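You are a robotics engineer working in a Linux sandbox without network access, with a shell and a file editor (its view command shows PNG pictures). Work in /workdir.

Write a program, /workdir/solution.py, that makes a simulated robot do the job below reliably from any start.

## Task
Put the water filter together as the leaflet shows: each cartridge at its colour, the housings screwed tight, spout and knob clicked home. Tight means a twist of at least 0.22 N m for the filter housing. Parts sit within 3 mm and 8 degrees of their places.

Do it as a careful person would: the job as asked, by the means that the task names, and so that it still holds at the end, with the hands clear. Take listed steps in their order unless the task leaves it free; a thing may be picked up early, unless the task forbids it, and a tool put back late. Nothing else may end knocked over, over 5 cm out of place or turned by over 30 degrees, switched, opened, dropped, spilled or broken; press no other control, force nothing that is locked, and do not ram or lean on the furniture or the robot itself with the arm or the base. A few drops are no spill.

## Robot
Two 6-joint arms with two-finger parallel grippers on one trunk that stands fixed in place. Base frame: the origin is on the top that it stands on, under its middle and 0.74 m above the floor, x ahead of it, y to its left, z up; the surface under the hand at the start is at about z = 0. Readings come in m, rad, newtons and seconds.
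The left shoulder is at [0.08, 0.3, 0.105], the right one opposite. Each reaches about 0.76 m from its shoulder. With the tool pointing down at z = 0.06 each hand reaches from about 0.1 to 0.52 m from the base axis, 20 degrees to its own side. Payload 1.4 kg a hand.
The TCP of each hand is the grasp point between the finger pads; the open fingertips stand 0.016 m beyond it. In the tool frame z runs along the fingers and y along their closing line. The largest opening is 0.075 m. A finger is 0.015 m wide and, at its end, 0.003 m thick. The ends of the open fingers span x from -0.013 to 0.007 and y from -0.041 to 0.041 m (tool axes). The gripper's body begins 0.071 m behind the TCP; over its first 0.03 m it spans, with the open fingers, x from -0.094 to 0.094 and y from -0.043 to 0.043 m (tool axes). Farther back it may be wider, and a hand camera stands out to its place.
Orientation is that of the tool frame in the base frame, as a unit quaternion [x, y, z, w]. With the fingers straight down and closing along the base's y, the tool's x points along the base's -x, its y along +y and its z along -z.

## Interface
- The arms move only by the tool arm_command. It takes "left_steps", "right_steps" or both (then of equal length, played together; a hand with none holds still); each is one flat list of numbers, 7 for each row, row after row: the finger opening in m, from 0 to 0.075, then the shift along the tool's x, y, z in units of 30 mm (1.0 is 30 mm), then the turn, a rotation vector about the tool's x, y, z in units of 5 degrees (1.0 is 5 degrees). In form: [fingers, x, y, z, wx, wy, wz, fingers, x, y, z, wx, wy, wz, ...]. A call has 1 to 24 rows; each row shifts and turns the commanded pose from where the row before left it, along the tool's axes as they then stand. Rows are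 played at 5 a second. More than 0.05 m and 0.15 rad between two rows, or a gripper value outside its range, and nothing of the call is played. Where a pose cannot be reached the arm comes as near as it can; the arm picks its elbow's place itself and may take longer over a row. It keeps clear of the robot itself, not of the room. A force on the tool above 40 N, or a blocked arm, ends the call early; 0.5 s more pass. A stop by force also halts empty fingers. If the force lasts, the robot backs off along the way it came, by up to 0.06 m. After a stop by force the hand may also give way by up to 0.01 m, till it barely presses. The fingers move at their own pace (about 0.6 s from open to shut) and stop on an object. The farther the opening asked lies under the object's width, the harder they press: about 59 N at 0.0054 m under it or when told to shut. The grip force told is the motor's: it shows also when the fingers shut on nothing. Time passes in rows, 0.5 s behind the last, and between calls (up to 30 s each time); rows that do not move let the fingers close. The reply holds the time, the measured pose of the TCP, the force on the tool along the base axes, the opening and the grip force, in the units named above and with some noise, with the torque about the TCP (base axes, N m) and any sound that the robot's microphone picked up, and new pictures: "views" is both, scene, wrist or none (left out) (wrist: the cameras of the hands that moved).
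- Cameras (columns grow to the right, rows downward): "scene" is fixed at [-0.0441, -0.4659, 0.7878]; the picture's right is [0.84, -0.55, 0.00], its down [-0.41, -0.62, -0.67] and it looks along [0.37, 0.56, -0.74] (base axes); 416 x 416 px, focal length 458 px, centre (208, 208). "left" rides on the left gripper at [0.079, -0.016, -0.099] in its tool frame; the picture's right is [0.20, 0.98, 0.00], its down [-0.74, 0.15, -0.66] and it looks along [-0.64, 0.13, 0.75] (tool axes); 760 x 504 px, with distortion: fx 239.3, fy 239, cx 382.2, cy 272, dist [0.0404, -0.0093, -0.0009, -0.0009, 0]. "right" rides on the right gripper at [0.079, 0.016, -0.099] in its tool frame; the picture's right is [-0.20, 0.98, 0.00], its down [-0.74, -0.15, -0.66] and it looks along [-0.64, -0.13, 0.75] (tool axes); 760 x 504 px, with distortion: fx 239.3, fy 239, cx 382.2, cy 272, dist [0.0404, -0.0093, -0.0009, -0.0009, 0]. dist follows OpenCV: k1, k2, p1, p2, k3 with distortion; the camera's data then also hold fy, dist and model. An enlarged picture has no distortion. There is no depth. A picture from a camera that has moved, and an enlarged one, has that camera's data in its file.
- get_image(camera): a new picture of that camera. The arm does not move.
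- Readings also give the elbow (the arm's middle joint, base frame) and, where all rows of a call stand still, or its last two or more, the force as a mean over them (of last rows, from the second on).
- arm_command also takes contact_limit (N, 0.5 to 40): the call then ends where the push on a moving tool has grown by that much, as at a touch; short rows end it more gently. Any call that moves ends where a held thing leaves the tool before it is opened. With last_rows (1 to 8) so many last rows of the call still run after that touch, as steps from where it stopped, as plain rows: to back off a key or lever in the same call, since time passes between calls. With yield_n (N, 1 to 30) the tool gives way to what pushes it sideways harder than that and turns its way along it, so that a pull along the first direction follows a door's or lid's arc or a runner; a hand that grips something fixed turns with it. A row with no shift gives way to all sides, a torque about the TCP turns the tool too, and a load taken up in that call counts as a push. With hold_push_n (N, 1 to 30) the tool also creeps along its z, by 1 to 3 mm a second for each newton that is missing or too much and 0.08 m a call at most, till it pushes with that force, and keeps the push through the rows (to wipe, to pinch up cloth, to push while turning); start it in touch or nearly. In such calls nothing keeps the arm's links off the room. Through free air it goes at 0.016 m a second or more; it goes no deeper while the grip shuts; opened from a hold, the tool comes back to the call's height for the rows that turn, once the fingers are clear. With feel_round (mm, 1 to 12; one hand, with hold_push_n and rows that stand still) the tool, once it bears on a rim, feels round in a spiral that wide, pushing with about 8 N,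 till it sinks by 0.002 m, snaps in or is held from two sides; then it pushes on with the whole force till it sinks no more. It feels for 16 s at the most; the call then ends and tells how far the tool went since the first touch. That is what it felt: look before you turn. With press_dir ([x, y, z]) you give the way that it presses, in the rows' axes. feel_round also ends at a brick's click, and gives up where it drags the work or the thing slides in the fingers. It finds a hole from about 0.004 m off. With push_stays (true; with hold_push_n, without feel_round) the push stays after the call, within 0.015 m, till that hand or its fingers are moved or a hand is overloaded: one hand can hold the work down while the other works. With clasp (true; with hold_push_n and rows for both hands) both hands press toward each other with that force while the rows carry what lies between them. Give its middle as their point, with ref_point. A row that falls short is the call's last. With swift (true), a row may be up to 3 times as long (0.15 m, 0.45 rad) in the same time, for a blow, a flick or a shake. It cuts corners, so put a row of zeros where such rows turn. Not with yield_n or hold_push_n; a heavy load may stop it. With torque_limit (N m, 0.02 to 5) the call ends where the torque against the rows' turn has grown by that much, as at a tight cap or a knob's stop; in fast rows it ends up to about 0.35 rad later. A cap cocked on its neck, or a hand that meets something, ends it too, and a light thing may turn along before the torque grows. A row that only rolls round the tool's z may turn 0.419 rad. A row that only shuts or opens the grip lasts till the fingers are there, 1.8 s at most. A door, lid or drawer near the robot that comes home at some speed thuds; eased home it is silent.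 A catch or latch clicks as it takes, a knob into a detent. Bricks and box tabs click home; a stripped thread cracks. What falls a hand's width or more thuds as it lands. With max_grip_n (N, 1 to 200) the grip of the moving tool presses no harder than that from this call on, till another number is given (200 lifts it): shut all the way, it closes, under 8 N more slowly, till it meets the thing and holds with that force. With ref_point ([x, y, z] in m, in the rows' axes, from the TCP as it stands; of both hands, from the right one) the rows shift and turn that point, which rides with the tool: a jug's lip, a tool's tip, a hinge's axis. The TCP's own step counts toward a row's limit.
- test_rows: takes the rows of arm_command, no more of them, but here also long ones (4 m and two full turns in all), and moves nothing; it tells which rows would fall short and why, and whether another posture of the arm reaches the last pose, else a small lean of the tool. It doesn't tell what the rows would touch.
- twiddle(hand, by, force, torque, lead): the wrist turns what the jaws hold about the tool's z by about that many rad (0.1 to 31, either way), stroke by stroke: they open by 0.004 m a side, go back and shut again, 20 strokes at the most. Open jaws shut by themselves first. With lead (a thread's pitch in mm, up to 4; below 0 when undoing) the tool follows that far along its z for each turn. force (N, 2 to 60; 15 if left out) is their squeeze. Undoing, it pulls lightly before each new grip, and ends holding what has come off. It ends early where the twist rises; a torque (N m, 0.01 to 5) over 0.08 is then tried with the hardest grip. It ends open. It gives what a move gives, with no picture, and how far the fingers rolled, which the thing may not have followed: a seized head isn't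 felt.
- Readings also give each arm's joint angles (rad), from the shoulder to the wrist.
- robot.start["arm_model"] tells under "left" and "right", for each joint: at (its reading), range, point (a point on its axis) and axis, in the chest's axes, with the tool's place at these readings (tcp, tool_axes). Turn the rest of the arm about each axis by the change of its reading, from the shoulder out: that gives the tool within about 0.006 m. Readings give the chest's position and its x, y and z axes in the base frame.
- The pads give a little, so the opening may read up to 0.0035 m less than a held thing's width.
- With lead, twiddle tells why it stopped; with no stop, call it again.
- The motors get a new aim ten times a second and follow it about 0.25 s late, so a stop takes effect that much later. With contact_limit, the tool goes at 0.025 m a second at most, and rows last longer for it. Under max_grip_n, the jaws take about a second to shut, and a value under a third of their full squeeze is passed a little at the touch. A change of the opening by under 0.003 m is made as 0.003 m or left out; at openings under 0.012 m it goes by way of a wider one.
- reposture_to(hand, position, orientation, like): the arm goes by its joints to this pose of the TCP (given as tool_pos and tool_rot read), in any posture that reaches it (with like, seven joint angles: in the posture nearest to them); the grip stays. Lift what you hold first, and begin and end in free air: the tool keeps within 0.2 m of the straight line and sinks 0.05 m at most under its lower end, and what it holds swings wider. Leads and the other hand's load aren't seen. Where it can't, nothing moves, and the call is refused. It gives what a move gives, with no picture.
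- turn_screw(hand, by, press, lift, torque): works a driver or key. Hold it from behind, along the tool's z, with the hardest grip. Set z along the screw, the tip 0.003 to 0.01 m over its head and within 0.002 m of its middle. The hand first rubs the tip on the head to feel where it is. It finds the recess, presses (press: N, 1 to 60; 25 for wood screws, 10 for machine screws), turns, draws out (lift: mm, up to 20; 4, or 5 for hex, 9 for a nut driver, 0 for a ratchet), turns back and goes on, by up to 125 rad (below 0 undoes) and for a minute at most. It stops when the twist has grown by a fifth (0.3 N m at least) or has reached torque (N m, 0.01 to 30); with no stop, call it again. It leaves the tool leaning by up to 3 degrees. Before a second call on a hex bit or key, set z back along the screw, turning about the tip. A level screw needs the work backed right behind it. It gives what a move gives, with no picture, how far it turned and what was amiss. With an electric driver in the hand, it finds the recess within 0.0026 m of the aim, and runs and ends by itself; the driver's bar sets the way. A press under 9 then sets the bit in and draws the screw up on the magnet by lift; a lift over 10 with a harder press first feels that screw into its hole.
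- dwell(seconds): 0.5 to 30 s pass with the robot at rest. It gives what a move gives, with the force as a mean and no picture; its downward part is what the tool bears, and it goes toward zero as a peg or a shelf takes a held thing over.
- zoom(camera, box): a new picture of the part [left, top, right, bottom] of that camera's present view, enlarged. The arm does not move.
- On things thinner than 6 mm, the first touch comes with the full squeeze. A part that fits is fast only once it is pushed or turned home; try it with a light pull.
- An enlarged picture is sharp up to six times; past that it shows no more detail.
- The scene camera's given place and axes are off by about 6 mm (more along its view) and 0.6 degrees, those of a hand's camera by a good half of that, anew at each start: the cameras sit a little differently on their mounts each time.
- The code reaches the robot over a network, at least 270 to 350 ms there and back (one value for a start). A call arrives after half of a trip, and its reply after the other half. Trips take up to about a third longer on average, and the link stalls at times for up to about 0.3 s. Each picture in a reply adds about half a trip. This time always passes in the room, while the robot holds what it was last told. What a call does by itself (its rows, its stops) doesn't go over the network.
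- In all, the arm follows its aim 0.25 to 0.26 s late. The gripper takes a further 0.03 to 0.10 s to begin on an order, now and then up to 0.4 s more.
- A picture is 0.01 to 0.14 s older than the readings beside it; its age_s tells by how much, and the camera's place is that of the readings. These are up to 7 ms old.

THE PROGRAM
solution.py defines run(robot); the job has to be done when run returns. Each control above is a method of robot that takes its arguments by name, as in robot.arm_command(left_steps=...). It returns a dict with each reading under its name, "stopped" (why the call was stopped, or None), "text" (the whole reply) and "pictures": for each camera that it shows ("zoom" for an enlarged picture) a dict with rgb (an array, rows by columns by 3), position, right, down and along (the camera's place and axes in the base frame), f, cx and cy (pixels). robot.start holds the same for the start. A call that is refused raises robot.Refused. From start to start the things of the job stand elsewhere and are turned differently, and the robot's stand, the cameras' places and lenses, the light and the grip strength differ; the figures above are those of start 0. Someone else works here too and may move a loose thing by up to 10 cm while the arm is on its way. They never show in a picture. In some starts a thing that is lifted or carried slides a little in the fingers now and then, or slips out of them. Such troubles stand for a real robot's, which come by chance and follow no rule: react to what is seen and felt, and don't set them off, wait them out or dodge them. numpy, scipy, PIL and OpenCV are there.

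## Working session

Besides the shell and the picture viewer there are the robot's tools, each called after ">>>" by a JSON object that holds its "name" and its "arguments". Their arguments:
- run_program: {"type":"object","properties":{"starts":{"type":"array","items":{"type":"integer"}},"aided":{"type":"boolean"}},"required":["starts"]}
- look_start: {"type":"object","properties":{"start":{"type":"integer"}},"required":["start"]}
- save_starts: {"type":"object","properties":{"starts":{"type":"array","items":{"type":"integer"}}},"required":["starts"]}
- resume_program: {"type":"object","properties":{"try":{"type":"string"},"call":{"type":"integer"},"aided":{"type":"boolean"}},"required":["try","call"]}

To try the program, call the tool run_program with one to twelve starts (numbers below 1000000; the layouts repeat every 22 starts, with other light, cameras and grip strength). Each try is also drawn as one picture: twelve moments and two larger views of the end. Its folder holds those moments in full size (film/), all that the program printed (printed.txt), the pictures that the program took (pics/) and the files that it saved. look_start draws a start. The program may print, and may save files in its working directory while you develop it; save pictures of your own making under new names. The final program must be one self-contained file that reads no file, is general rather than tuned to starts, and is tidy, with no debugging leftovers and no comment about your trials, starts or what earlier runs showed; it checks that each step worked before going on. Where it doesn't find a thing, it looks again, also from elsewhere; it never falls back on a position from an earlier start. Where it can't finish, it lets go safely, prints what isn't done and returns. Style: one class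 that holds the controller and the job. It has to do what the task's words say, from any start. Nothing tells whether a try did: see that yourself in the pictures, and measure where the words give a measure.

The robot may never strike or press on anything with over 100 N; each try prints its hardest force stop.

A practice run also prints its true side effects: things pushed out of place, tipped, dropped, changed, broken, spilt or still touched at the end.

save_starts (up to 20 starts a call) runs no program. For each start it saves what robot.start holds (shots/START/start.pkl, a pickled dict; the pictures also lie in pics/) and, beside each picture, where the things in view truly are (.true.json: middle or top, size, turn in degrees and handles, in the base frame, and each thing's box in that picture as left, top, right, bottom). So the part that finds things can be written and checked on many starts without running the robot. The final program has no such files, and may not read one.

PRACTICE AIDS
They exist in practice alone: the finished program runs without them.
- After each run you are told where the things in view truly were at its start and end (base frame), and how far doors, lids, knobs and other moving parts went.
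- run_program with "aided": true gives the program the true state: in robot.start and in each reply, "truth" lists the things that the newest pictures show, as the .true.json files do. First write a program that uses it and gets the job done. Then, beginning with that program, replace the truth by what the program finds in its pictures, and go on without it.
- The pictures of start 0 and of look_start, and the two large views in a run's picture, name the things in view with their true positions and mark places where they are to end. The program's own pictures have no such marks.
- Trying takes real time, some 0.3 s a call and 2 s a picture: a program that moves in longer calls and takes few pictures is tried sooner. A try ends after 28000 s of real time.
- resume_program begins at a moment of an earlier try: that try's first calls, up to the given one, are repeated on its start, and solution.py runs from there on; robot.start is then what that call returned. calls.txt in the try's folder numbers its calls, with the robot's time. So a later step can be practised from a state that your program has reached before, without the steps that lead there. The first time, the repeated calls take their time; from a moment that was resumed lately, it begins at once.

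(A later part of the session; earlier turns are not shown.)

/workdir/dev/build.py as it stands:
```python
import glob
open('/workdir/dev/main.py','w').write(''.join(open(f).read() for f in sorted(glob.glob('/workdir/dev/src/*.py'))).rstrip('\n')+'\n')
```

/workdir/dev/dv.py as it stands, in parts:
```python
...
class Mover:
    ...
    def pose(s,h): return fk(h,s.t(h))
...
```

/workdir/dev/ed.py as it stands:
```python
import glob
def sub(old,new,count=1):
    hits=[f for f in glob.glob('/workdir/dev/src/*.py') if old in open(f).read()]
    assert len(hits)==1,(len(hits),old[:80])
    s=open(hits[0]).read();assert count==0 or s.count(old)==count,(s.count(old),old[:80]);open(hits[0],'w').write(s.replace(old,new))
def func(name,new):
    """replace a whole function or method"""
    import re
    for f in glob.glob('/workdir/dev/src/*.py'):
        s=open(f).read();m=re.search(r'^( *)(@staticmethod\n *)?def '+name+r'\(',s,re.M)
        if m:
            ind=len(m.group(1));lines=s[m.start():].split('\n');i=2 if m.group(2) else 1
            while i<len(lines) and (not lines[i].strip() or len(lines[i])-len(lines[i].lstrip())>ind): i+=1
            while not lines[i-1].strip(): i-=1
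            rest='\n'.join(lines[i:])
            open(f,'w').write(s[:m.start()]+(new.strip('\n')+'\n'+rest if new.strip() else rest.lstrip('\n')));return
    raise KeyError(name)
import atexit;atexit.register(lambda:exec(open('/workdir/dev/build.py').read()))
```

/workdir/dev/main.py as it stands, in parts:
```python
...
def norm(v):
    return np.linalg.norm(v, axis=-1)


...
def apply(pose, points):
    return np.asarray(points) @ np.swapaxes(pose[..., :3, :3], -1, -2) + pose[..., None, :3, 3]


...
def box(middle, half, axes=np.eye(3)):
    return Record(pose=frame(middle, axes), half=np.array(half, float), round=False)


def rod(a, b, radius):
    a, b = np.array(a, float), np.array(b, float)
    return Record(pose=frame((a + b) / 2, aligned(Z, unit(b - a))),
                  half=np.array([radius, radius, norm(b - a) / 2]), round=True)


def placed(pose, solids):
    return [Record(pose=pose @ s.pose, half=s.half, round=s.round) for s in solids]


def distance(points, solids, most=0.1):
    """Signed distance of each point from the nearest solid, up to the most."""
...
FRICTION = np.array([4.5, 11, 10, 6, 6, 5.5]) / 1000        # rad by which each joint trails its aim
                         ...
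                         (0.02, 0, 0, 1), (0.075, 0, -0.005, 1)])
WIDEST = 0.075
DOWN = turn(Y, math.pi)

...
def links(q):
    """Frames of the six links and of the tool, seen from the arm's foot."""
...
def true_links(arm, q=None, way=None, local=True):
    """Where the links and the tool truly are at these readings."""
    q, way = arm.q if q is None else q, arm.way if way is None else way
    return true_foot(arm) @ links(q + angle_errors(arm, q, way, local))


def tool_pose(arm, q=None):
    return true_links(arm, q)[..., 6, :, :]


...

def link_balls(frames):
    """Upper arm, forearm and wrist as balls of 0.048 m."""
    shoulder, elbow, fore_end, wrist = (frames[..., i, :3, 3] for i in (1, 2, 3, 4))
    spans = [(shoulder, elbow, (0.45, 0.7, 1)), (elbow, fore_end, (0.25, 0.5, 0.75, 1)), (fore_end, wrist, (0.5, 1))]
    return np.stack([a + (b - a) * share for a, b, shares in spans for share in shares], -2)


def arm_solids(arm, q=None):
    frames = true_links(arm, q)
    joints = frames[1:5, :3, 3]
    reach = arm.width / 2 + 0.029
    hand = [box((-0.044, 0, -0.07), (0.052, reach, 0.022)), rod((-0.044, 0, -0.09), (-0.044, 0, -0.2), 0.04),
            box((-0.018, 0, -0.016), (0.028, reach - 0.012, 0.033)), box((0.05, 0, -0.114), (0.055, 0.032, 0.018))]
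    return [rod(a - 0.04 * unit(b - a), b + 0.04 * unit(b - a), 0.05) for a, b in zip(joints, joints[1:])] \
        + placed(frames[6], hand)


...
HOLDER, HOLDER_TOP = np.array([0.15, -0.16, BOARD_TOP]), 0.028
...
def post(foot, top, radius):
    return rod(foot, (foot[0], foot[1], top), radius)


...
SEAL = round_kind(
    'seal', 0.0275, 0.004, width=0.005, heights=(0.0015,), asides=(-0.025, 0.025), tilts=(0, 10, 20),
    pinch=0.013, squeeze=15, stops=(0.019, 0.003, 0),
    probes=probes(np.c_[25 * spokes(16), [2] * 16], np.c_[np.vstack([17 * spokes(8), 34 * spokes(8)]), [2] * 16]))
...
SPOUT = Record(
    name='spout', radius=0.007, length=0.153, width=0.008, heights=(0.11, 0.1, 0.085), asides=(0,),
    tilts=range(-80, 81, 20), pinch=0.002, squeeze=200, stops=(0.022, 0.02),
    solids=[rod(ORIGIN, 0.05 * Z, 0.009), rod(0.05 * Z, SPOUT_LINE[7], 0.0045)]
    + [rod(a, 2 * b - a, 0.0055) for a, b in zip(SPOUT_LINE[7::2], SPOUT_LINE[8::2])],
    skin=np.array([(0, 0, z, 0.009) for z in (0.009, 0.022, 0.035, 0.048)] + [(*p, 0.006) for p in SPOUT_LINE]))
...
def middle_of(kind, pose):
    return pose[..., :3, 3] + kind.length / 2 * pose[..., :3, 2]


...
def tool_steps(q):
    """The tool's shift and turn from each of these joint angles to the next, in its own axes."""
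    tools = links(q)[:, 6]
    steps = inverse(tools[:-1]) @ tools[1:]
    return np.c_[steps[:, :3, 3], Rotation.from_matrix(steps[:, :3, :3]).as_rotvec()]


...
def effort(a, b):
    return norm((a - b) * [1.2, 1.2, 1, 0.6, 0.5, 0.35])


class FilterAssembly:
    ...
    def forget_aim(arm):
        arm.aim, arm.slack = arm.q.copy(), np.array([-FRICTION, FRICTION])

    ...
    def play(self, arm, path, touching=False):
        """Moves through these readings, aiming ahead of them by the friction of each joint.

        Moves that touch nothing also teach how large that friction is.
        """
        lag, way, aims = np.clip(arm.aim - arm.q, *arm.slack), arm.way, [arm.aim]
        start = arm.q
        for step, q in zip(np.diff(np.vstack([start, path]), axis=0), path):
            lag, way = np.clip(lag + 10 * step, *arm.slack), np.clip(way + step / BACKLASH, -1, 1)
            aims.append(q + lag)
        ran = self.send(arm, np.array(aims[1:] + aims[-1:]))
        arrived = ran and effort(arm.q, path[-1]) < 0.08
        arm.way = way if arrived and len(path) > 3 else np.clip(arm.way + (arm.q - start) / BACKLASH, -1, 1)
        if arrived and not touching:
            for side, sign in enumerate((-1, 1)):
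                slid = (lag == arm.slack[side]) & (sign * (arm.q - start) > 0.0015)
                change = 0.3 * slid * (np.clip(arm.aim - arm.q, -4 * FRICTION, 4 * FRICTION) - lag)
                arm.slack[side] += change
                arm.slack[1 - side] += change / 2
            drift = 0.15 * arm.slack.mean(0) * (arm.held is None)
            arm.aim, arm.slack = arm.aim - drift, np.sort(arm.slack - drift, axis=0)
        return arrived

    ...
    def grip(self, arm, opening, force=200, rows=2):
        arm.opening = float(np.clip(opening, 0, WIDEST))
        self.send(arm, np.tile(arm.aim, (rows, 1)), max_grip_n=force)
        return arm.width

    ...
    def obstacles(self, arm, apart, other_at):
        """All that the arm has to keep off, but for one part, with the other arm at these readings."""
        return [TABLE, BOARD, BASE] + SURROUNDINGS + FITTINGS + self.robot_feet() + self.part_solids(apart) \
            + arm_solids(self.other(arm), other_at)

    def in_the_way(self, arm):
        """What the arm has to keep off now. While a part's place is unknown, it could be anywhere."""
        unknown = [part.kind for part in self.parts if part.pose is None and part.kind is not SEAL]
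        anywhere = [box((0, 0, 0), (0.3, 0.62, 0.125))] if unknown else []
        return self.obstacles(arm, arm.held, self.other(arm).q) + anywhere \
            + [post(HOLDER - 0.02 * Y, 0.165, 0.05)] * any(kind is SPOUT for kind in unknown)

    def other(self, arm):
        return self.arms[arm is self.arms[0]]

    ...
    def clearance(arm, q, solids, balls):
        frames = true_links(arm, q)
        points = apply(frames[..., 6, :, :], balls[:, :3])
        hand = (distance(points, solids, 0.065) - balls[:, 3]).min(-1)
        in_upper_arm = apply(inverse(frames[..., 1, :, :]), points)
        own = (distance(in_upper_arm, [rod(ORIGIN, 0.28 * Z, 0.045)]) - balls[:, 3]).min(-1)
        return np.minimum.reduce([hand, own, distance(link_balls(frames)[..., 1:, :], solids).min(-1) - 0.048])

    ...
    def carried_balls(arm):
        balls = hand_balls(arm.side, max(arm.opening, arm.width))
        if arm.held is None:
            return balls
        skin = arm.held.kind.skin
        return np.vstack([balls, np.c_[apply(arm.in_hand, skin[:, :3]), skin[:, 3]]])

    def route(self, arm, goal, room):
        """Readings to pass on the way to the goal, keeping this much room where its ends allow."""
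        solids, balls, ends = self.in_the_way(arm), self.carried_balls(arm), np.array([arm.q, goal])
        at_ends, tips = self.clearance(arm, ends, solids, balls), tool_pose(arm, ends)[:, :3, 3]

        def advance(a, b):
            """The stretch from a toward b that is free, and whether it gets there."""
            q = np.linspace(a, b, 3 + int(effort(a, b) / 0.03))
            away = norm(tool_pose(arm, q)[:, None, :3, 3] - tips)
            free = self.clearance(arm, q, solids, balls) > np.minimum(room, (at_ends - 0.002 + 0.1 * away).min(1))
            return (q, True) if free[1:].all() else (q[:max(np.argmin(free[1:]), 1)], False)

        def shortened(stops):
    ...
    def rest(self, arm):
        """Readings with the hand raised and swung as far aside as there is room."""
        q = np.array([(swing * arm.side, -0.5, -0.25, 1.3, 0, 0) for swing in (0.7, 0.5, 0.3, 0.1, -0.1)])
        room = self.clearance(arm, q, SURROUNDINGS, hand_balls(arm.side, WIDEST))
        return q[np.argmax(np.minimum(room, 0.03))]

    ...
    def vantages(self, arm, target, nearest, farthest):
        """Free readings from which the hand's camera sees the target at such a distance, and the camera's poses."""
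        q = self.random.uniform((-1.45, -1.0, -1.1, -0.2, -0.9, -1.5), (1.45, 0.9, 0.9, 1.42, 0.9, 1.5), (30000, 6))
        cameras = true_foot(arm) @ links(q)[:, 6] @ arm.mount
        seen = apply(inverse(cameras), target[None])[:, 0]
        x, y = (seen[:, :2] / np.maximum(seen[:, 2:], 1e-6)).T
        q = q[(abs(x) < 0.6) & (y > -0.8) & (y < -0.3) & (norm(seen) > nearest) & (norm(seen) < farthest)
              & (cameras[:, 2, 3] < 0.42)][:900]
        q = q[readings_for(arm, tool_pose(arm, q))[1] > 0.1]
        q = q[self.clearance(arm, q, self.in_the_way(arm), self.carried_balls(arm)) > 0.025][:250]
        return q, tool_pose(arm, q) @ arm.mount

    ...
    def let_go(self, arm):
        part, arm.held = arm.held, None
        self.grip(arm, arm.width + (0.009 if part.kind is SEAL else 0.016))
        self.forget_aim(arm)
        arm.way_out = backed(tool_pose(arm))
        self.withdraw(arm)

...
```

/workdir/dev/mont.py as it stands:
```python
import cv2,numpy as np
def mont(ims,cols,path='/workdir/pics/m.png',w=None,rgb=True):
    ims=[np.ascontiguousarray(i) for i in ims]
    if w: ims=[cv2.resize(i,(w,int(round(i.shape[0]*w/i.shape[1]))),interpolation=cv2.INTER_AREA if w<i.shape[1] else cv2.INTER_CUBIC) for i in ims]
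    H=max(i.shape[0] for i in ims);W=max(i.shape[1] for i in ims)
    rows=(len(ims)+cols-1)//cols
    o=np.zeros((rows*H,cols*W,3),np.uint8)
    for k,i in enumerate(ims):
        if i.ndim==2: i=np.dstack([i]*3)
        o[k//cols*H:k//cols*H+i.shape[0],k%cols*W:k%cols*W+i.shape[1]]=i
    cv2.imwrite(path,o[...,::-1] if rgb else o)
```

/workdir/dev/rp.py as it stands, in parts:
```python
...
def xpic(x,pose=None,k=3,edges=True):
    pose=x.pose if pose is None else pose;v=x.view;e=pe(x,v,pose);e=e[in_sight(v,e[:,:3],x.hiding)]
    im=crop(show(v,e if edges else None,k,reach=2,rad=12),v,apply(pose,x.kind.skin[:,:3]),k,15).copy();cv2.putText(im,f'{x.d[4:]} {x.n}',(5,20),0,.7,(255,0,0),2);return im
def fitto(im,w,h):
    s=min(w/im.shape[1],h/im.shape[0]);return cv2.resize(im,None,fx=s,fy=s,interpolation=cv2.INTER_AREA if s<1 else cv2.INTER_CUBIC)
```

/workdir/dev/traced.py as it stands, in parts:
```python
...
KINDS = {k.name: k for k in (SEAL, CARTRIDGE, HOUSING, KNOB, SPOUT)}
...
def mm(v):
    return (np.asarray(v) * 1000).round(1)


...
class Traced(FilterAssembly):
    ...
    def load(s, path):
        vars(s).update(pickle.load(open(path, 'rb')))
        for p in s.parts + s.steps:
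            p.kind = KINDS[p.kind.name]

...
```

```bash
cd /workdir/dev; cat rp.py pl.sh; cat mock.py; cat xp.py; ls; ls ../runs; ls fits; df -h /workdir | tail -1
```

```text
"""replay of a logged try"""
import sys,glob,re
sys.path.insert(0,'/workdir/dev')
exec(open('/workdir/dev/build.py').read())
open('/workdir/dev/traced.py','w').write(open('/workdir/dev/main.py').read()+open('/workdir/dev/dbg.txt').read())
from traced import *
import traced,tool
from tool import show,plate,side,mont
class Stop(Exception): pass
def readlog(d):
    out={}
    with open(f'/workdir/runs/{d}/log.pkl','rb') as f:
        while True:
            try: n,name,k,r=pickle.load(f)
            except (EOFError,pickle.UnpicklingError): return out
            out[n]=(name,k,r)
def decoded(r): return {**r,'pictures':{c:{**p,'rgb':cv2.imdecode(p['rgb'],1)} for c,p in r.get('pictures',{}).items()}}
class Again:
    class Refused(Exception): pass
    def __init__(s,log,n,until): s.log,s.n,s.until,s.truth=log,n,until,[];s.start=s.last=decoded(log[min(log)][2])
    def __getattr__(s,name):
        def call(**k):
            if s.n>=s.until or s.n+1 not in s.log: raise Stop
            s.n+=1;nm,k0,r=s.log[s.n]
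            if nm!=name: print('DIVERGED at',s.n,nm,name);raise Stop
            if 'refused' in r: raise s.Refused(r['refused'])
            r=decoded(r);s.last=r if 'time' in r else s.last
            if r['pictures']: s.truth=r.get('truth',[])
            return r
        return call
class Keep(Traced):
    keep_states=False
    def look(s,arm):
        v=super().look(arm);v.n=s.robot.n;v.arm=arm;s.views[s.robot.n]=v;return v
    def look_scene(s):
        v=super().look_scene();v.n=s.robot.n;s.views[s.robot.n]=v;return v
    def measure(s,part,views,*a,**k):
        old=part.pose;f=super().measure(part,views,*a,**k);s.fits.append(Record(n=s.robot.n,part=part,old=old,views=views,args=a,fit=f,hiding=s.hiding(part)));return f
def job_at(d,until,since=None):
    """replays from the last saved state before `since` up to call `until`"""
    log=readlog(d);ns=sorted(int(re.findall(r'state(\d+)',f)[0]) for f in glob.glob(f'/workdir/runs/{d}/state*.pkl'))
    ns=[n for n in ns if n<=(until-1 if since is None else since)];n=ns[-1] if ns else 0
    j=Keep(Again(log,n,until));j.views={};j.fits=[]
    if ns:
        j.load(f'/workdir/runs/{d}/state{n}.pkl');j.reply=[decoded(log[k][2]) for k in range(n,min(log)-1,-1) if log[k][0]!='get_image' and 'refused' not in log[k][2]][0]
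        next(st for st in j.steps if st.part is None).tries-=1
    try: j.run()
    except Stop: pass
    return j
def pe(part,v,pose=None):
    pose=part.pose if pose is None else pose
    return moved(pose,part_edges(part,apply(inverse(pose),v.pose[None,:3,3])[0]))
def crop(im,v,pts,k,pad=40):
    p=(project(v,pts)+.5)*k;lo=np.maximum(p.min(0)-pad*k,0).astype(int);hi=(p.max(0)+pad*k).astype(int);return im[lo[1]:hi[1],lo[0]:hi[0]]
def fitpic(j,f,k=3,vi=0,whole=False):
    v=f.views[vi];e=j.edges_seen(f.part,f.fit.pose,[v])[0][1];im=show(v,e,k,reach=2,rad=10)
    if not whole: im=crop(im,v,apply(f.fit.pose,f.part.kind.skin[:,:3]),k,25).copy()
    cv2.putText(im,f'#{f.n}',(5,20),0,.7,(255,0,0),2);return im

def loadfits(kind=None,pat='*'):
    out=[x for f in sorted(glob.glob(f'/workdir/dev/fits/{pat}.pkl')) for x in pickle.load(open(f,'rb')) if kind in(None,x.kind)]
    for x in out: x.view.image=x.view.image.astype(np.float32);x.kind=KINDS[x.kind]
    return out
def xpic(x,pose=None,k=3,edges=True):
    pose=x.pose if pose is None else pose;v=x.view;e=pe(x,v,pose);e=e[in_sight(v,e[:,:3],x.hiding)]
    im=crop(show(v,e if edges else None,k,reach=2,rad=12),v,apply(pose,x.kind.skin[:,:3]),k,15).copy();cv2.putText(im,f'{x.d[4:]} {x.n}',(5,20),0,.7,(255,0,0),2);return im
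def fitto(im,w,h):
    s=min(w/im.shape[1],h/im.shape[0]);return cv2.resize(im,None,fx=s,fy=s,interpolation=cv2.INTER_AREA if s<1 else cv2.INTER_CUBIC)
#!/bin/bash
# pl.sh dir from to : compact printed.txt between call numbers
awk -v a=${2:-0} -v b=${3:-99999} '{ if (match($0,/^#[0-9]+/)) n=substr($0,2,RLENGTH-1)+0; if (n>=a && n<=b) print }' /workdir/runs/$1/printed.txt | sed -E 's/ +/ /g; s/\[ /[/g; s/measure //; s/good //; s/share //; s/score //' | cut -c1-170
from tool import *
class Bot:
    class Refused(Exception): pass
    def __init__(s,start):
        s.start=start;s.t=0;s.calls=0;s.op={'left':.075,'right':.075}
        s.pose={h:frame(start[h+'_tool_pos'],Rotation.from_quat(start[h+'_tool_rot']).as_matrix()) for h in s.op}
    def arm_command(s,views,max_grip_n=None,**k):
        s.calls+=1
        for h in s.op:
            if h+'_steps' in k:
                rows=np.reshape(k[h+'_steps'],(-1,7));s.t+=.8+.2*len(rows)
                for r in rows:
                    if norm(r[1:4])*.03>.05 or np.radians(norm(r[4:])*5)>.15: raise s.Refused(f'row too long {r}')
                    s.pose[h]=s.pose[h]@frame(r[1:4]*.03,turn(np.radians(r[4:]*5)));s.op[h]=r[0] or s.width
        r={'stopped':None,'text':'','heard':'snap'}
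        for h in s.op: r.update({h+'_tool_pos':s.pose[h][:3,3],h+'_tool_rot':Rotation.from_matrix(s.pose[h][:3,:3]).as_quat(),h+'_opening':s.op[h],h+'_ft_torque':[0,0,s.twist]})
        return r
    twist=.07
class Mock(FilterAssembly):
    def __init__(s,i,seed,wild=False):
        r,T=shot(i);super().__init__(Bot(r));b=[t for t in T if t['name']=='water filter base'][0]['centre'];s.log=[];s.looks=0
        s.station=frame(np.array(b)*[1,1,0]);rs=np.random.default_rng(seed)
        for a in s.arms: a.foot=inverse(s.station)@a.told_foot;a.errors=ERROR_MEAN+.5*ERROR_SPREAD*rs.normal(size=42)*(np.arange(42)<6);a.slack=a.slack*0
        s.steps=leaflet_steps(('yellow','black','red'));s.parts=[]
        for p in truth_parts(T,b):
            p.vote=9;p.fast=False;p.last_place=None;p.colour=p.colour or 'chrome'
            if p.kind is SPOUT: p.pose=frame(HOLDER,turn(Z,-math.pi/2)@turn(Y,.07))
            s.parts.append(p)
        for st in s.steps:
            if sum(p.kind is st.kind and p.colour==st.colour for p in s.parts)<(3 if st.kind in(SEAL,HOUSING) else 1):
                pose={'seal':frame((.135,.011,.019)),'cartridge':frame((.1,.31,.01)),'housing':frame((-.03,-.3,.01)),'knob':frame((.2,-.06,.01)),'spout':frame(HOLDER,turn(Z,-math.pi/2)@turn(Y,.07))}[st.kind.name]
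                s.parts.append(Record(kind=st.kind,colour=st.colour,pose=pose,vote=9,fast=False,last_place=None))
        for p in s.parts:
            if abs(p.pose[2,2])<.5:
                m=middle_of(p.kind,p.pose);m[2]=floor_under(m)+p.kind.radius
                for k in range(50):
                    p.pose=posed(p.kind,m,turn(Z,rs.uniform(0,7))@turn(Y,math.pi/2));pts=apply(p.pose,p.kind.skin[:,:3])
                    if distance(pts,[BASE]+FITTINGS+s.robot_feet()+s.part_solids(p)).min()>.004 and distance(pts,[BOARD]).min()>-.001: break
        for a in s.arms: s.play(a,between(a.q,a.q+[0,-.3,0,-.1,0,0]));s.play(a,between(a.q,s.rest(a)))
    @staticmethod
    def forget_aim(arm): arm.aim,arm.slack=arm.q.copy(),np.zeros((2,6))
    def look(s,arm): s.looks+=1
    def confirm(s,part,view): pass
    def inspect(s,arm): s.looks+=1
    def check_seat(s,arm,part): s.looks+=1
    def press(s,arm,pose,force): s.clicked=force>10
    def take(s,arm,part,grip):
        s.robot.width=part.kind.width;t=math.degrees(math.atan2(-grip[2,0],-grip[2,2]))
        s.log.append(f"{part.kind.name[:2]}{'_' if abs(part.pose[2,2])<.5 else ''}{arm.name[0].upper()}{t:.0f}");return super().take(arm,part,grip)
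    def set_down(s,arm,pose): s.log.append('>' if pose[2,2]>.5 else '>lay');super().set_down(arm,pose)
    def best_stroke(s,part,seat):
        b=super().best_stroke(part,seat);s.turned=0;s.robot.width=.052;s.log.append(f"[{b[0].name[0]}{math.degrees(math.acos(-b[1][0,2,2])):.0f}x{15*len(b[1])-15}]");return b
    def stroke(s,arm,tools,squeeze):
        s.turned+=15*len(tools)-15;s.robot.twist=.07 if s.turned<1090 else .6;return super().stroke(arm,tools,squeeze)
if __name__=='__main__':
    for i in map(int,sys.argv[2:]):
        t0=time.time();j=Mock(i,int(sys.argv[1])*100+i);j.run();print(i,f'{time.time()-t0:.0f}s sim {j.robot.t:.0f} calls {j.robot.calls} looks {j.looks}',' '.join(j.log),flush=True)
"""xp.py try call file: solution.py = main + harness + experiment (defines experiment(job))"""
import sys
exec(open('/workdir/dev/mk.py').read())
s=open('/workdir/solution.py').read().replace("    job.run()\n","    experiment(job)\n")
open('/workdir/solution.py','w').write(s+'\n\n'+open(sys.argv[3]).read())
__pycache__
a.py
build.py
c0.py
c1.py
c2.py
c3.py
c4.py
c5.py
c6.py
c7.py
c8.py
c9.py
cam.py
coll.py
coll1.txt
coll2.txt
d0.py
d1.py
d2.py
d3.py
dbg.txt
dv.py
e.py
ed.py
edges.py
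ex.py
f0.py
f1.py
fits
found.pkl
g0.py
g1.py
g2.py
g3.py
h1.py
h2.py
h3.py
h4.py
h5.py
h6.py
h7.py
jl.py
k0.py
kin.py
m1.py
m_a.txt
m_b.txt
main.py
mk.py
mock.py
mont.py
old.py
pl.sh
raw.py
rp.py
s0.py
seals.pkl
src
src_old
sv.py
t1.py
t1.txt
t2.py
t2.txt
t3.py
t3a.txt
t3b.txt
t4.py
t5.py
t6.py
tool.py
traced.py
v0.py
v1.py
v2.py
x1.txt
xp.py
002_start1
003_start0
004_start8
005_start1
005_start7
005_start8
006_start8
007_start8
008_start8
009_start8
009_start9
010_start8
011_start8
012_start8
013_start8
014_start8
015_start8
016_start8
017_start8
018_start8
019_start8
020_start8
021_start8
022_start8
023_start8
024_start8
025_start8
026_start8
027_start23
027_start25
027_start27
027_start31
027_start33
027_start34
027_start35
027_start37
027_start40
027_start41
028_start0
028_start5
029_start0
030_start0
030_start5
031_start0
031_start2
031_start5
031_start9
030_start0.pkl
030_start5.pkl
031_start0.meta
031_start0.pkl
031_start2.meta
031_start5.meta
031_start9.meta
knob.pkl
/dev/vda        252G  5.7G   76G   7% /
```

```bash
cd /workdir/dev; cat tool.py; ls ../runs/031_start2 | head -30; ls ../runs/031_start2/film; cat old.py
```

```text
"""development helpers"""
import sys,pickle,time,json,copy,glob,os
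sys.path.insert(0,'/workdir/dev')
from main import *
from dv import Log,load
from mont import mont
np.set_printoptions(precision=4,suppress=True,linewidth=170)
def mm(v): return (np.asarray(v)*1000).round(1)
def show(view,edges=None,k=1,col=(255,0,255),im=None,reach=None,rad=8):
    if im is None:
        im=np.clip(view.image,0,255).astype(np.uint8).copy()
        im=cv2.resize(im,None,fx=k,fy=k,interpolation=cv2.INTER_CUBIC)
        fr=cv2.resize(view.free,None,fx=k,fy=k,interpolation=cv2.INTER_NEAREST)
        cv2.drawContours(im,cv2.findContours(fr,cv2.RETR_LIST,cv2.CHAIN_APPROX_SIMPLE)[0],-1,(255,160,0),1)
    if edges is not None and len(edges):
        good=np.zeros(len(edges),bool)
        if reach: off,_,f=trace(view,edges,reach);good=f&(abs(off)<reach/2)
        for p,g in zip(project(view,edges[:,:3]),good):
            if abs(p).max()<3000: cv2.circle(im,tuple(np.rint(((p+.5)*k-.5)*8).astype(int)),rad,(0,255,0) if g else col,-1,cv2.LINE_AA,3)
    return im
class Replay:
    """answers with a given start and pictures"""
    Refused=KeyError
    def __init__(s,start): s.start=start
    def get_image(s,camera): return s.start
def shot(i):
    r=pickle.load(open(f'/workdir/shots/{i}/start.pkl','rb'));T={}
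    for c in ('scene','left','right'):
        for t in json.load(open(f'/workdir/shots/{i}/pics/000_{c}.true.json'))['things']: T[(t['name'],tuple(t['centre']))]=t
    return r,list(T.values())
def dump(job,path):
    r=job.robot;job.robot=None
    try: pickle.dump(job,open(path,'wb'))
    finally: job.robot=r
def restore(robot,path):
    j=pickle.load(open(path,'rb'));j.robot=robot;j.note(robot.start);return relink(j)
def plate(v,o,ex,ey,ur,vr,res,step=5,gain=1.0):
    """rectified picture, u to the right and v up, in mm from o, with a grid"""
    us=np.arange(ur[0],ur[1],res);vs=np.arange(vr[1],vr[0],-res)
    P=np.asarray(o)+(us[None,:,None]*ex+vs[:,None,None]*ey)/1000
    im=np.clip(sample(v.image,project(v,P))*gain,0,255).astype(np.uint8).copy();ov=im.copy()
    for u in range(int(math.ceil(ur[0]/step))*step,int(ur[1]),step):
        x=int(round((u-ur[0])/res));cv2.line(ov,(x,0),(x,im.shape[0]),(255,0,0) if u%(2*step)==0 else (255,255,0),1)
    for w in range(int(math.ceil(vr[0]/step))*step,int(vr[1]),step):
        y=int(round((vr[1]-w)/res));cv2.line(ov,(0,y),(im.shape[1],y),(255,0,0) if w%(2*step)==0 else (255,255,0),1)
    im=cv2.addWeighted(im,.7,ov,.3,0)
    for u in range(int(math.ceil(ur[0]/step/2))*step*2,int(ur[1]),2*step): cv2.putText(im,str(u),(int((u-ur[0])/res)+2,12),0,.4,(255,0,255),1)
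    for w in range(int(math.ceil(vr[0]/step/2))*step*2,int(vr[1]),2*step): cv2.putText(im,str(w),(2,int((vr[1]-w)/res)-2),0,.4,(255,0,255),1)
    return im
def side(v,c,ur,vr,res,**k):
    e=unit((v.pose[:3,3]-c)*[1,1,0]);return plate(v,np.array(c)*[1,1,0],np.cross(Z,e),Z,ur,vr,res,**k)
NAMES={'housing seal':(SEAL,'black'),'sediment cartridge':(CARTRIDGE,'yellow'),'carbon cartridge':(CARTRIDGE,'black'),'ceramic cartridge':(CARTRIDGE,'red'),'filter housing':(HOUSING,'blue'),'flow knob':(KNOB,'teal'),'filter spout':(SPOUT,None)}
def truth_parts(T,b):
    out=[]
    for t in T:
        if t['name'] in NAMES:
            k,c=NAMES[t['name']];ti,ya=np.radians([t.get('tilt',0),t['yaw']]);R=turn(Z,ya)@turn(Y,ti)
            p=np.array(t['centre'])-np.array(b)*[1,1,0]-R@(k.length/2*Z+(0.029*X if k is SPOUT else 0))
            out.append(Record(kind=k,colour=c,pose=frame(p,R),done=False))
    return out
def relink(j):
    K={k.name:k for k in (SEAL,CARTRIDGE,HOUSING,KNOB,SPOUT)}
    for p in j.parts: p.kind=K[p.kind.name]
    return j
def pe(part,v,pose=None):
    pose=part.pose if pose is None else pose
    return moved(pose,part_edges(part,apply(inverse(pose),v.pose[None,:3,3])[0]))
calls.txt
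film
film.png
log.pkl
pics
printed.txt
solution.py
state100.pkl
state126.pkl
state133.pkl
state156.pkl
state186.pkl
state216.pkl
state241.pkl
state291.pkl
state359.pkl
state371.pkl
state382.pkl
state393.pkl
state40.pkl
state404.pkl
state415.pkl
state469.pkl
state471.pkl
state546.pkl
state582.pkl
state60.pkl
state606.pkl
state687.pkl
state69.pkl
00_0s.png
01_51s.png
02_97s.png
03_186s.png
04_290s.png
05_403s.png
06_623s.png
07_821s.png
08_1015s.png
09_1253s.png
10_1466s.png
11_1737s.png
"""old.py dir: replays a try with its own program and writes fits.pkl beside it"""
import sys,glob,re,io,contextlib,importlib.util,pickle,os
d=sys.argv[1]
spec=importlib.util.spec_from_file_location('traced',f'/workdir/runs/{d}/solution.py');M=importlib.util.module_from_spec(spec);sys.modules['traced']=M;spec.loader.exec_module(M)
src=open('/workdir/dev/rp.py').read();globals().update({k:v for k,v in vars(M).items() if not k.startswith('__')})
exec(src[src.index('class Stop'):src.index('def job_at')])
log=readlog(d);ns=sorted(int(re.findall(r'state(\d+)',f)[0]) for f in glob.glob(f'/workdir/runs/{d}/state*.pkl'))+[max(log)]
out=open(f'/workdir/dev/fits/{d}.meta','wb');b0=None
for a,b in zip(ns,ns[1:]):
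    if a>int(sys.argv[2]): break
    j=Keep(Again(log,a,b));j.views={};j.fits=[];j.load(f'/workdir/runs/{d}/state{a}.pkl');j.reply=[log[k][2] for k in range(a,-1,-1) if log[k][0]!='get_image'][0]
    st=next(st for st in j.steps if st.part is None)
    if st.kind is SEAL: continue
    with contextlib.redirect_stdout(io.StringIO()):
        try: j.advance(st)
        except (Stop,RuntimeError): pass
    seen=set()
    for f in j.fits:
        if len(f.views)==1 and hasattr(f.views[0],'tool') and f.n not in seen:
            seen.add(f.n);v=f.views[0];T=log[f.n][2].get('truth',[]);B=[t for t in T if t['name']=='water filter base']
            if B: b0=frame(np.array(B[0]['centre'])*[1,1,0],turn(Z,math.radians(B[0]['yaw']+90)))
            k=f.part.kind;T=[t for t in T if TRUE_NAMES[k.name] in t['name'] and (k is not HOUSING or 'seal' not in t['name'])]
            if not T or b0 is None: continue
            P=apply(inverse(b0),np.array([t['centre'] for t in T]));i=np.argmin(norm(P-middle_of(k,f.fit.pose)))
            w=Record(**{x:y for x,y in vars(v).items() if x not in('arm','image','colours','free','fit')},free=cv2.imencode('.png',v.free)[1],png=list(log[f.n][2]['pictures'].values())[0]['rgb'])
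            pickle.dump(Record(d=d,n=f.n,kind=k.name,colour=f.part.colour,view=w,old=f.old,pose=f.fit.pose,args=f.args,true=P[i],t=T[i],held=f.args[0] is v.tool,hiding=f.hiding),out)
print(d,'done')
```

View /workdir/start0/pics/000_scene.png

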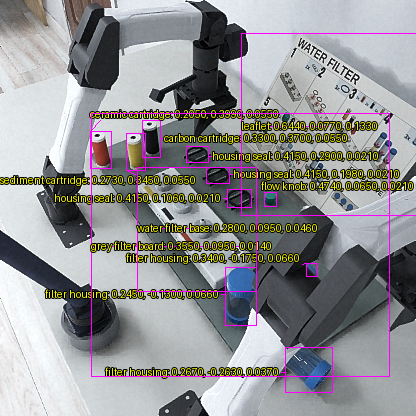

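```bash
cd /workdir/dev; cat > e.py <<'EOF'
from ed import *
# 2 arm model
func('link_balls','''
def link_balls(frames):
    return np.concatenate([apply(frames[..., link, :, :], middles) for link, middles in ARM_BALLS.items()], -2)
''')
sub('''WIDEST = 0.075
''','''# Upper arm, forearm and wrist as balls of 0.048 m: their middles in the frames of those links.
ARM_BALLS = {1: [(0, 0, 0.185), (0, 0, 0.264)], 2: [(0.03, 0, 0.05), (0.1, 0, 0.055), (0.17, 0, 0.06), (0.245, 0, 0.06)],
             3: [(0.037, 0, 0), (0.074, 0, 0), (0.074, 0, 0.07)]}
WIDEST = 0.075
''')
func('arm_solids','''
def arm_solids(arm, q=None):
    frames, reach = true_links(arm, q), arm.width / 2 + 0.029
    pieces = {1: [rod((0, 0, -0.04), (0, 0, 0.304), 0.05)], 2: [rod((-0.02, 0, 0.045), (0.285, 0, 0.06), 0.05)],
              3: [rod((-0.04, 0, 0), (0.114, 0, 0), 0.05), rod((0.074, 0, 0), (0.074, 0, 0.11), 0.045)],
              6: [box((-0.044, 0, -0.07), (0.052, reach, 0.022)), rod((-0.044, 0, -0.09), (-0.044, 0, -0.2), 0.04),
                  box((-0.018, 0, -0.016), (0.028, reach - 0.012, 0.033)), box((0.05, 0, -0.114), (0.055, 0.032, 0.018))]}
    return [solid for link, solids in pieces.items() for solid in placed(frames[link], solids)]
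''')
sub("distance(link_balls(frames)[..., 1:, :], solids)","distance(link_balls(frames), solids)")
# 1 route groups
func('in_the_way','''
    def in_the_way(self, arm):
        """What the arm has to keep off now: what is known to be there, and where lost parts could be."""
        lost = [part.kind for part in self.parts if part.pose is None and part.kind is not SEAL]
        anywhere = [box((0, 0, 0), (0.3, 0.62, 0.125))] * bool(lost) \\
            + [post(HOLDER - 0.02 * Y, 0.165, 0.05)] * any(kind is SPOUT for kind in lost)
        return self.obstacles(arm, arm.held, self.other(arm).q), anywhere
''')
sub('''        solids, balls, ends = self.in_the_way(arm), self.carried_balls(arm), np.array([arm.q, goal])
        at_ends, tips = self.clearance(arm, ends, solids, balls), tool_pose(arm, ends)[:, :3, 3]
''','''        balls, ends = self.carried_balls(arm), np.array([arm.q, goal])
        groups = [(solids, self.clearance(arm, ends, solids, balls)) for solids in self.in_the_way(arm) if solids]
        tips = tool_pose(arm, ends)[:, :3, 3]
''')
sub('''            free = self.clearance(arm, q, solids, balls) > np.minimum(room, (at_ends - 0.002 + 0.1 * away).min(1))
''','''            free = np.all([self.clearance(arm, q, solids, balls) > np.minimum(room, (gaps - 0.002 + 0.1 * away).min(1))
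                           for solids, gaps in groups], 0)
''')
sub("q = q[self.clearance(arm, q, self.in_the_way(arm), self.carried_balls(arm)) > 0.025][:250]","q = q[self.clearance(arm, q, sum(self.in_the_way(arm), []), self.carried_balls(arm)) > 0.025][:250]")
# 3
sub('''        self.grip(arm, arm.width + (0.009 if part.kind is SEAL else 0.016))
        self.forget_aim(arm)
''','''        self.grip(arm, arm.width + (0.009 if part.kind is SEAL else 0.016))
        arm.slack = np.array([-FRICTION, FRICTION])
''')
# 4
sub("arrived = ran and effort(arm.q, path[-1]) < 0.08","arrived = ran and np.all(norm(tool_steps(np.array([arm.q, path[-1]])).reshape(2, 3)) < (0.02, 0.1))")
sub("(swing * arm.side, -0.5, -0.25, 1.3, 0, 0)","(swing * arm.side, -0.4, -0.3, 1.3, 0, 0)")
EOF
python e.py; cat >> rp.py <<'EOF'

def loadmeta(kind=None,pat='*',held=None,where='/workdir/dev/fits/{}.meta'):
    for f in sorted(glob.glob(where.format(pat))):
        with open(f,'rb') as h:
            while True:
                try: x=pickle.load(h)
                except (EOFError,pickle.UnpicklingError): break
                if kind in(None,x.kind) and held in(None,x.held):
                    x.kind=KINDS[x.kind];v=x.view;v.image=cv2.GaussianBlur(cv2.imdecode(v.png,1).astype(np.float32),(0,0),.6);v.free=cv2.imdecode(v.free,0)
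                    if not hasattr(x,'d'): x.d=f.split('/')[-2]
                    yield x
EOF
cat > i1.py <<'EOF'
from rp import *
ims=[]
for x in loadmeta('housing',held=True):
    e=mm(middle_of(x.kind,x.pose)-x.true);print(x.d,x.n,e,mm(middle_of(x.kind,x.old)-x.true),x.t.get('tilt'),np.degrees(np.arccos(x.pose[2,2])).round(1))
    if (x.d[-1],x.n) in (('0',251),('2',558),('2',563),('2',584)): ims.append(fitto(xpic(x),700,600))
mont(ims,2)
EOF
python i1.py; cat mont.py
```

```text
031_start0 248 [-1.1 -0.9 -0.5] [-1.   0.2 -0.2] 1 1.5
031_start0 251 [ 4.2 -1.6 -4.8] [ 1.9 -0.3 -2. ] 1 2.4
031_start0 258 [ 3.8 -2.2 -4.4] [ 4.4 -2.6 -4. ] 3 0.6
031_start0 264 [ 4.7 -1.6 -4.5] [ 5.4 -1.8 -4.3] 3 0.1
031_start0 271 [ 4.6 -1.4 -4.5] [ 5.3 -1.3 -4.2] 3 0.4
031_start0 359 [ 1.6  0.2 -1.5] [ 1.7  0.1 -1.3] 1 1.4
031_start0 362 [ 0.4 -0.  -0.7] [2.1 2.5 4.5] 4 3.5
031_start0 369 [ 0.6  0.5 -1.9] [-0.2 -0.8 -0.3] 1 0.7
031_start0 374 [ 0.8  0.6 -2.5] [ 0.8 -0.1 -2.2] 1 0.3
031_start0 379 [ 0.9  1.5 -2.4] [-0.2  0.4 -1.9] 1 1.2
031_start0 478 [-2.2  1.9 -2.5] [-2.9  1.7 -2.2] 90 89.9
031_start0 481 [-1.3 -1.3 -0.6] [ 0.5  0.2 -1.6] 7 5.5
031_start0 488 [-1.7 -1.6 -0.5] [-1.7 -2.2 -0.5] 7 6.0
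031_start0 495 [-0.5  2.  -0.2] [-0.7  0.7 -1.6] 14 3.9
031_start0 501 [-0.6  0.2  0.4] [-0.9 -0.2 -1.3] 100 96.2
031_start2 226 [ 0.7 -0.4 -1.1] [ 0.8 -1.  -1.5] 90 89.6
031_start2 230 [-0.3  0.2 -4.3] [-0.2  0.5 -3.8] 1 1.5
031_start2 256 [-0.5 -0.8 -2. ] [-1.  -0.9 -2. ] 1 1.6
031_start2 259 [ 1.   0.6 -1.8] [ 0.9  0.2 -1.7] 0 0.6
031_start2 266 [ 0.7 -0.1 -1.4] [ 1.4 -0.6 -1.2] 0 0.2
031_start2 273 [ 0.7  0.4 -1.6] [ 1.6  0.1 -1.4] 1 0.3
031_start2 280 [ 1.  -0.2 -1.4] [ 1.6 -0.  -1.2] 0 0.3
031_start2 433 [-0.1  0.1 -0.8] [ 0.2 -0.3 -0.9] 90 91.2
031_start2 436 [ 0.8  0.2 -0.2] [0.1 0.4 0.1] 2 1.8
031_start2 443 [ 0.7  0.8 -0.1] [-0.1  0.5  0.1] 1 1.1
031_start2 450 [1.  0.1 0.2] [0.7 0.3 0.2] 1 0.9
031_start2 457 [-0.4 -1.1  0.1] [-0.4  0.5 -0.4] 0 0.6
031_start2 558 [ 0.1  1.4 -0.8] [ 0.4  0.6 -0.6] 1 1.0
031_start2 563 [ 0.4  0.4 -0.9] [ 0.2  0.4 -1.4] 1 1.0
031_start2 570 [ 1.  -0.  -0.4] [ 0.9 -0.4 -0.7] 0 0.5
031_start2 575 [ 0.5 -0.8 -0.7] [ 0.3 -1.1 -0.8] 1 0.1
031_start2 581 [-0.3 -0.2  0.5] [-0.2 -0.3 -0.3] 1 0.5
031_start2 584 [-0.3 -1.  -0.2] [-0.3 -1.1 -0.9] 1 0.4
031_start2 587 [ 0.1 -0.6  0.1] [-0.2 -0.6 -0.3] 1 0.0
031_start2 593 [-0.5 -1.1  0.3] [-1.1 -1.3  0.1] 1 0.1
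031_start2 597 [-0.8 -0.8  0.4] [-1.1 -1.3  0.3] 1 0.2
031_start5 239 [-0.3 -0.2 -1. ] [-0.5 -0.7 -0.4] 1 1.4
031_start5 242 [ 0.7  0.7 -1.7] [1.7 1.6 0.8] 1 0.4
031_start5 248 [ 1.8  1.2 -1.8] [ 1.1  1.  -1.1] 1 0.9
031_start5 255 [ 0.5  1.5 -1.4] [ 0.6  1.7 -1. ] 1 0.6
031_start5 257 [ 1.3  2.7 -2.2] [ 1.4  3.1 -1.6] 2 0.6
031_start5 346 [ 0.  -0.5 -1.5] [ 0.5 -0.8 -0.2] 1 1.8
031_start5 349 [ 1.   0.7 -1.7] [ 0.7  0.9 -1.2] 0 1.4
031_start5 356 [ 1.8  0.9 -1.6] [ 1.8  1.2 -1.3] 1 0.3
031_start5 363 [ 0.9  0.7 -2.2] [ 1.   1.3 -1.8] 1 0.5
031_start5 370 [ 1.1  0.3 -1.2] [ 1.2  1.2 -0.7] 2 0.4
031_start5 484 [ 1.2 -1.1 -0.5] [ 1.2 -0.7 -1.2] 90 89.2
031_start5 487 [-1.4 -1.8  0.2] [-0.6 -1.1  0.1] 4 1.1
031_start5 494 [-0.2 -2.5  0.2] [ 0.9 -1.7  0.4] 3 0.2
031_start5 501 [-2.8 -2.  -1.5] [-1.1 -1.2 -1.5] 3 0.3
031_start5 508 [-0.8 -1.5 -0. ] [ 0.2 -1.3  0.1] 2 0.5
import cv2,numpy as np
def mont(ims,cols,path='/workdir/pics/m.png',w=None,rgb=True):
    ims=[np.ascontiguousarray(i) for i in ims]
    if w: ims=[cv2.resize(i,(w,int(round(i.shape[0]*w/i.shape[1]))),interpolation=cv2.INTER_AREA if w<i.shape[1] else cv2.INTER_CUBIC) for i in ims]
    H=max(i.shape[0] for i in ims);W=max(i.shape[1] for i in ims)
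    rows=(len(ims)+cols-1)//cols
    o=np.zeros((rows*H,cols*W,3),np.uint8)
    for k,i in enumerate(ims):
        if i.ndim==2: i=np.dstack([i]*3)
        o[k//cols*H:k//cols*H+i.shape[0],k%cols*W:k%cols*W+i.shape[1]]=i
    cv2.imwrite(path,o[...,::-1] if rgb else o)
```

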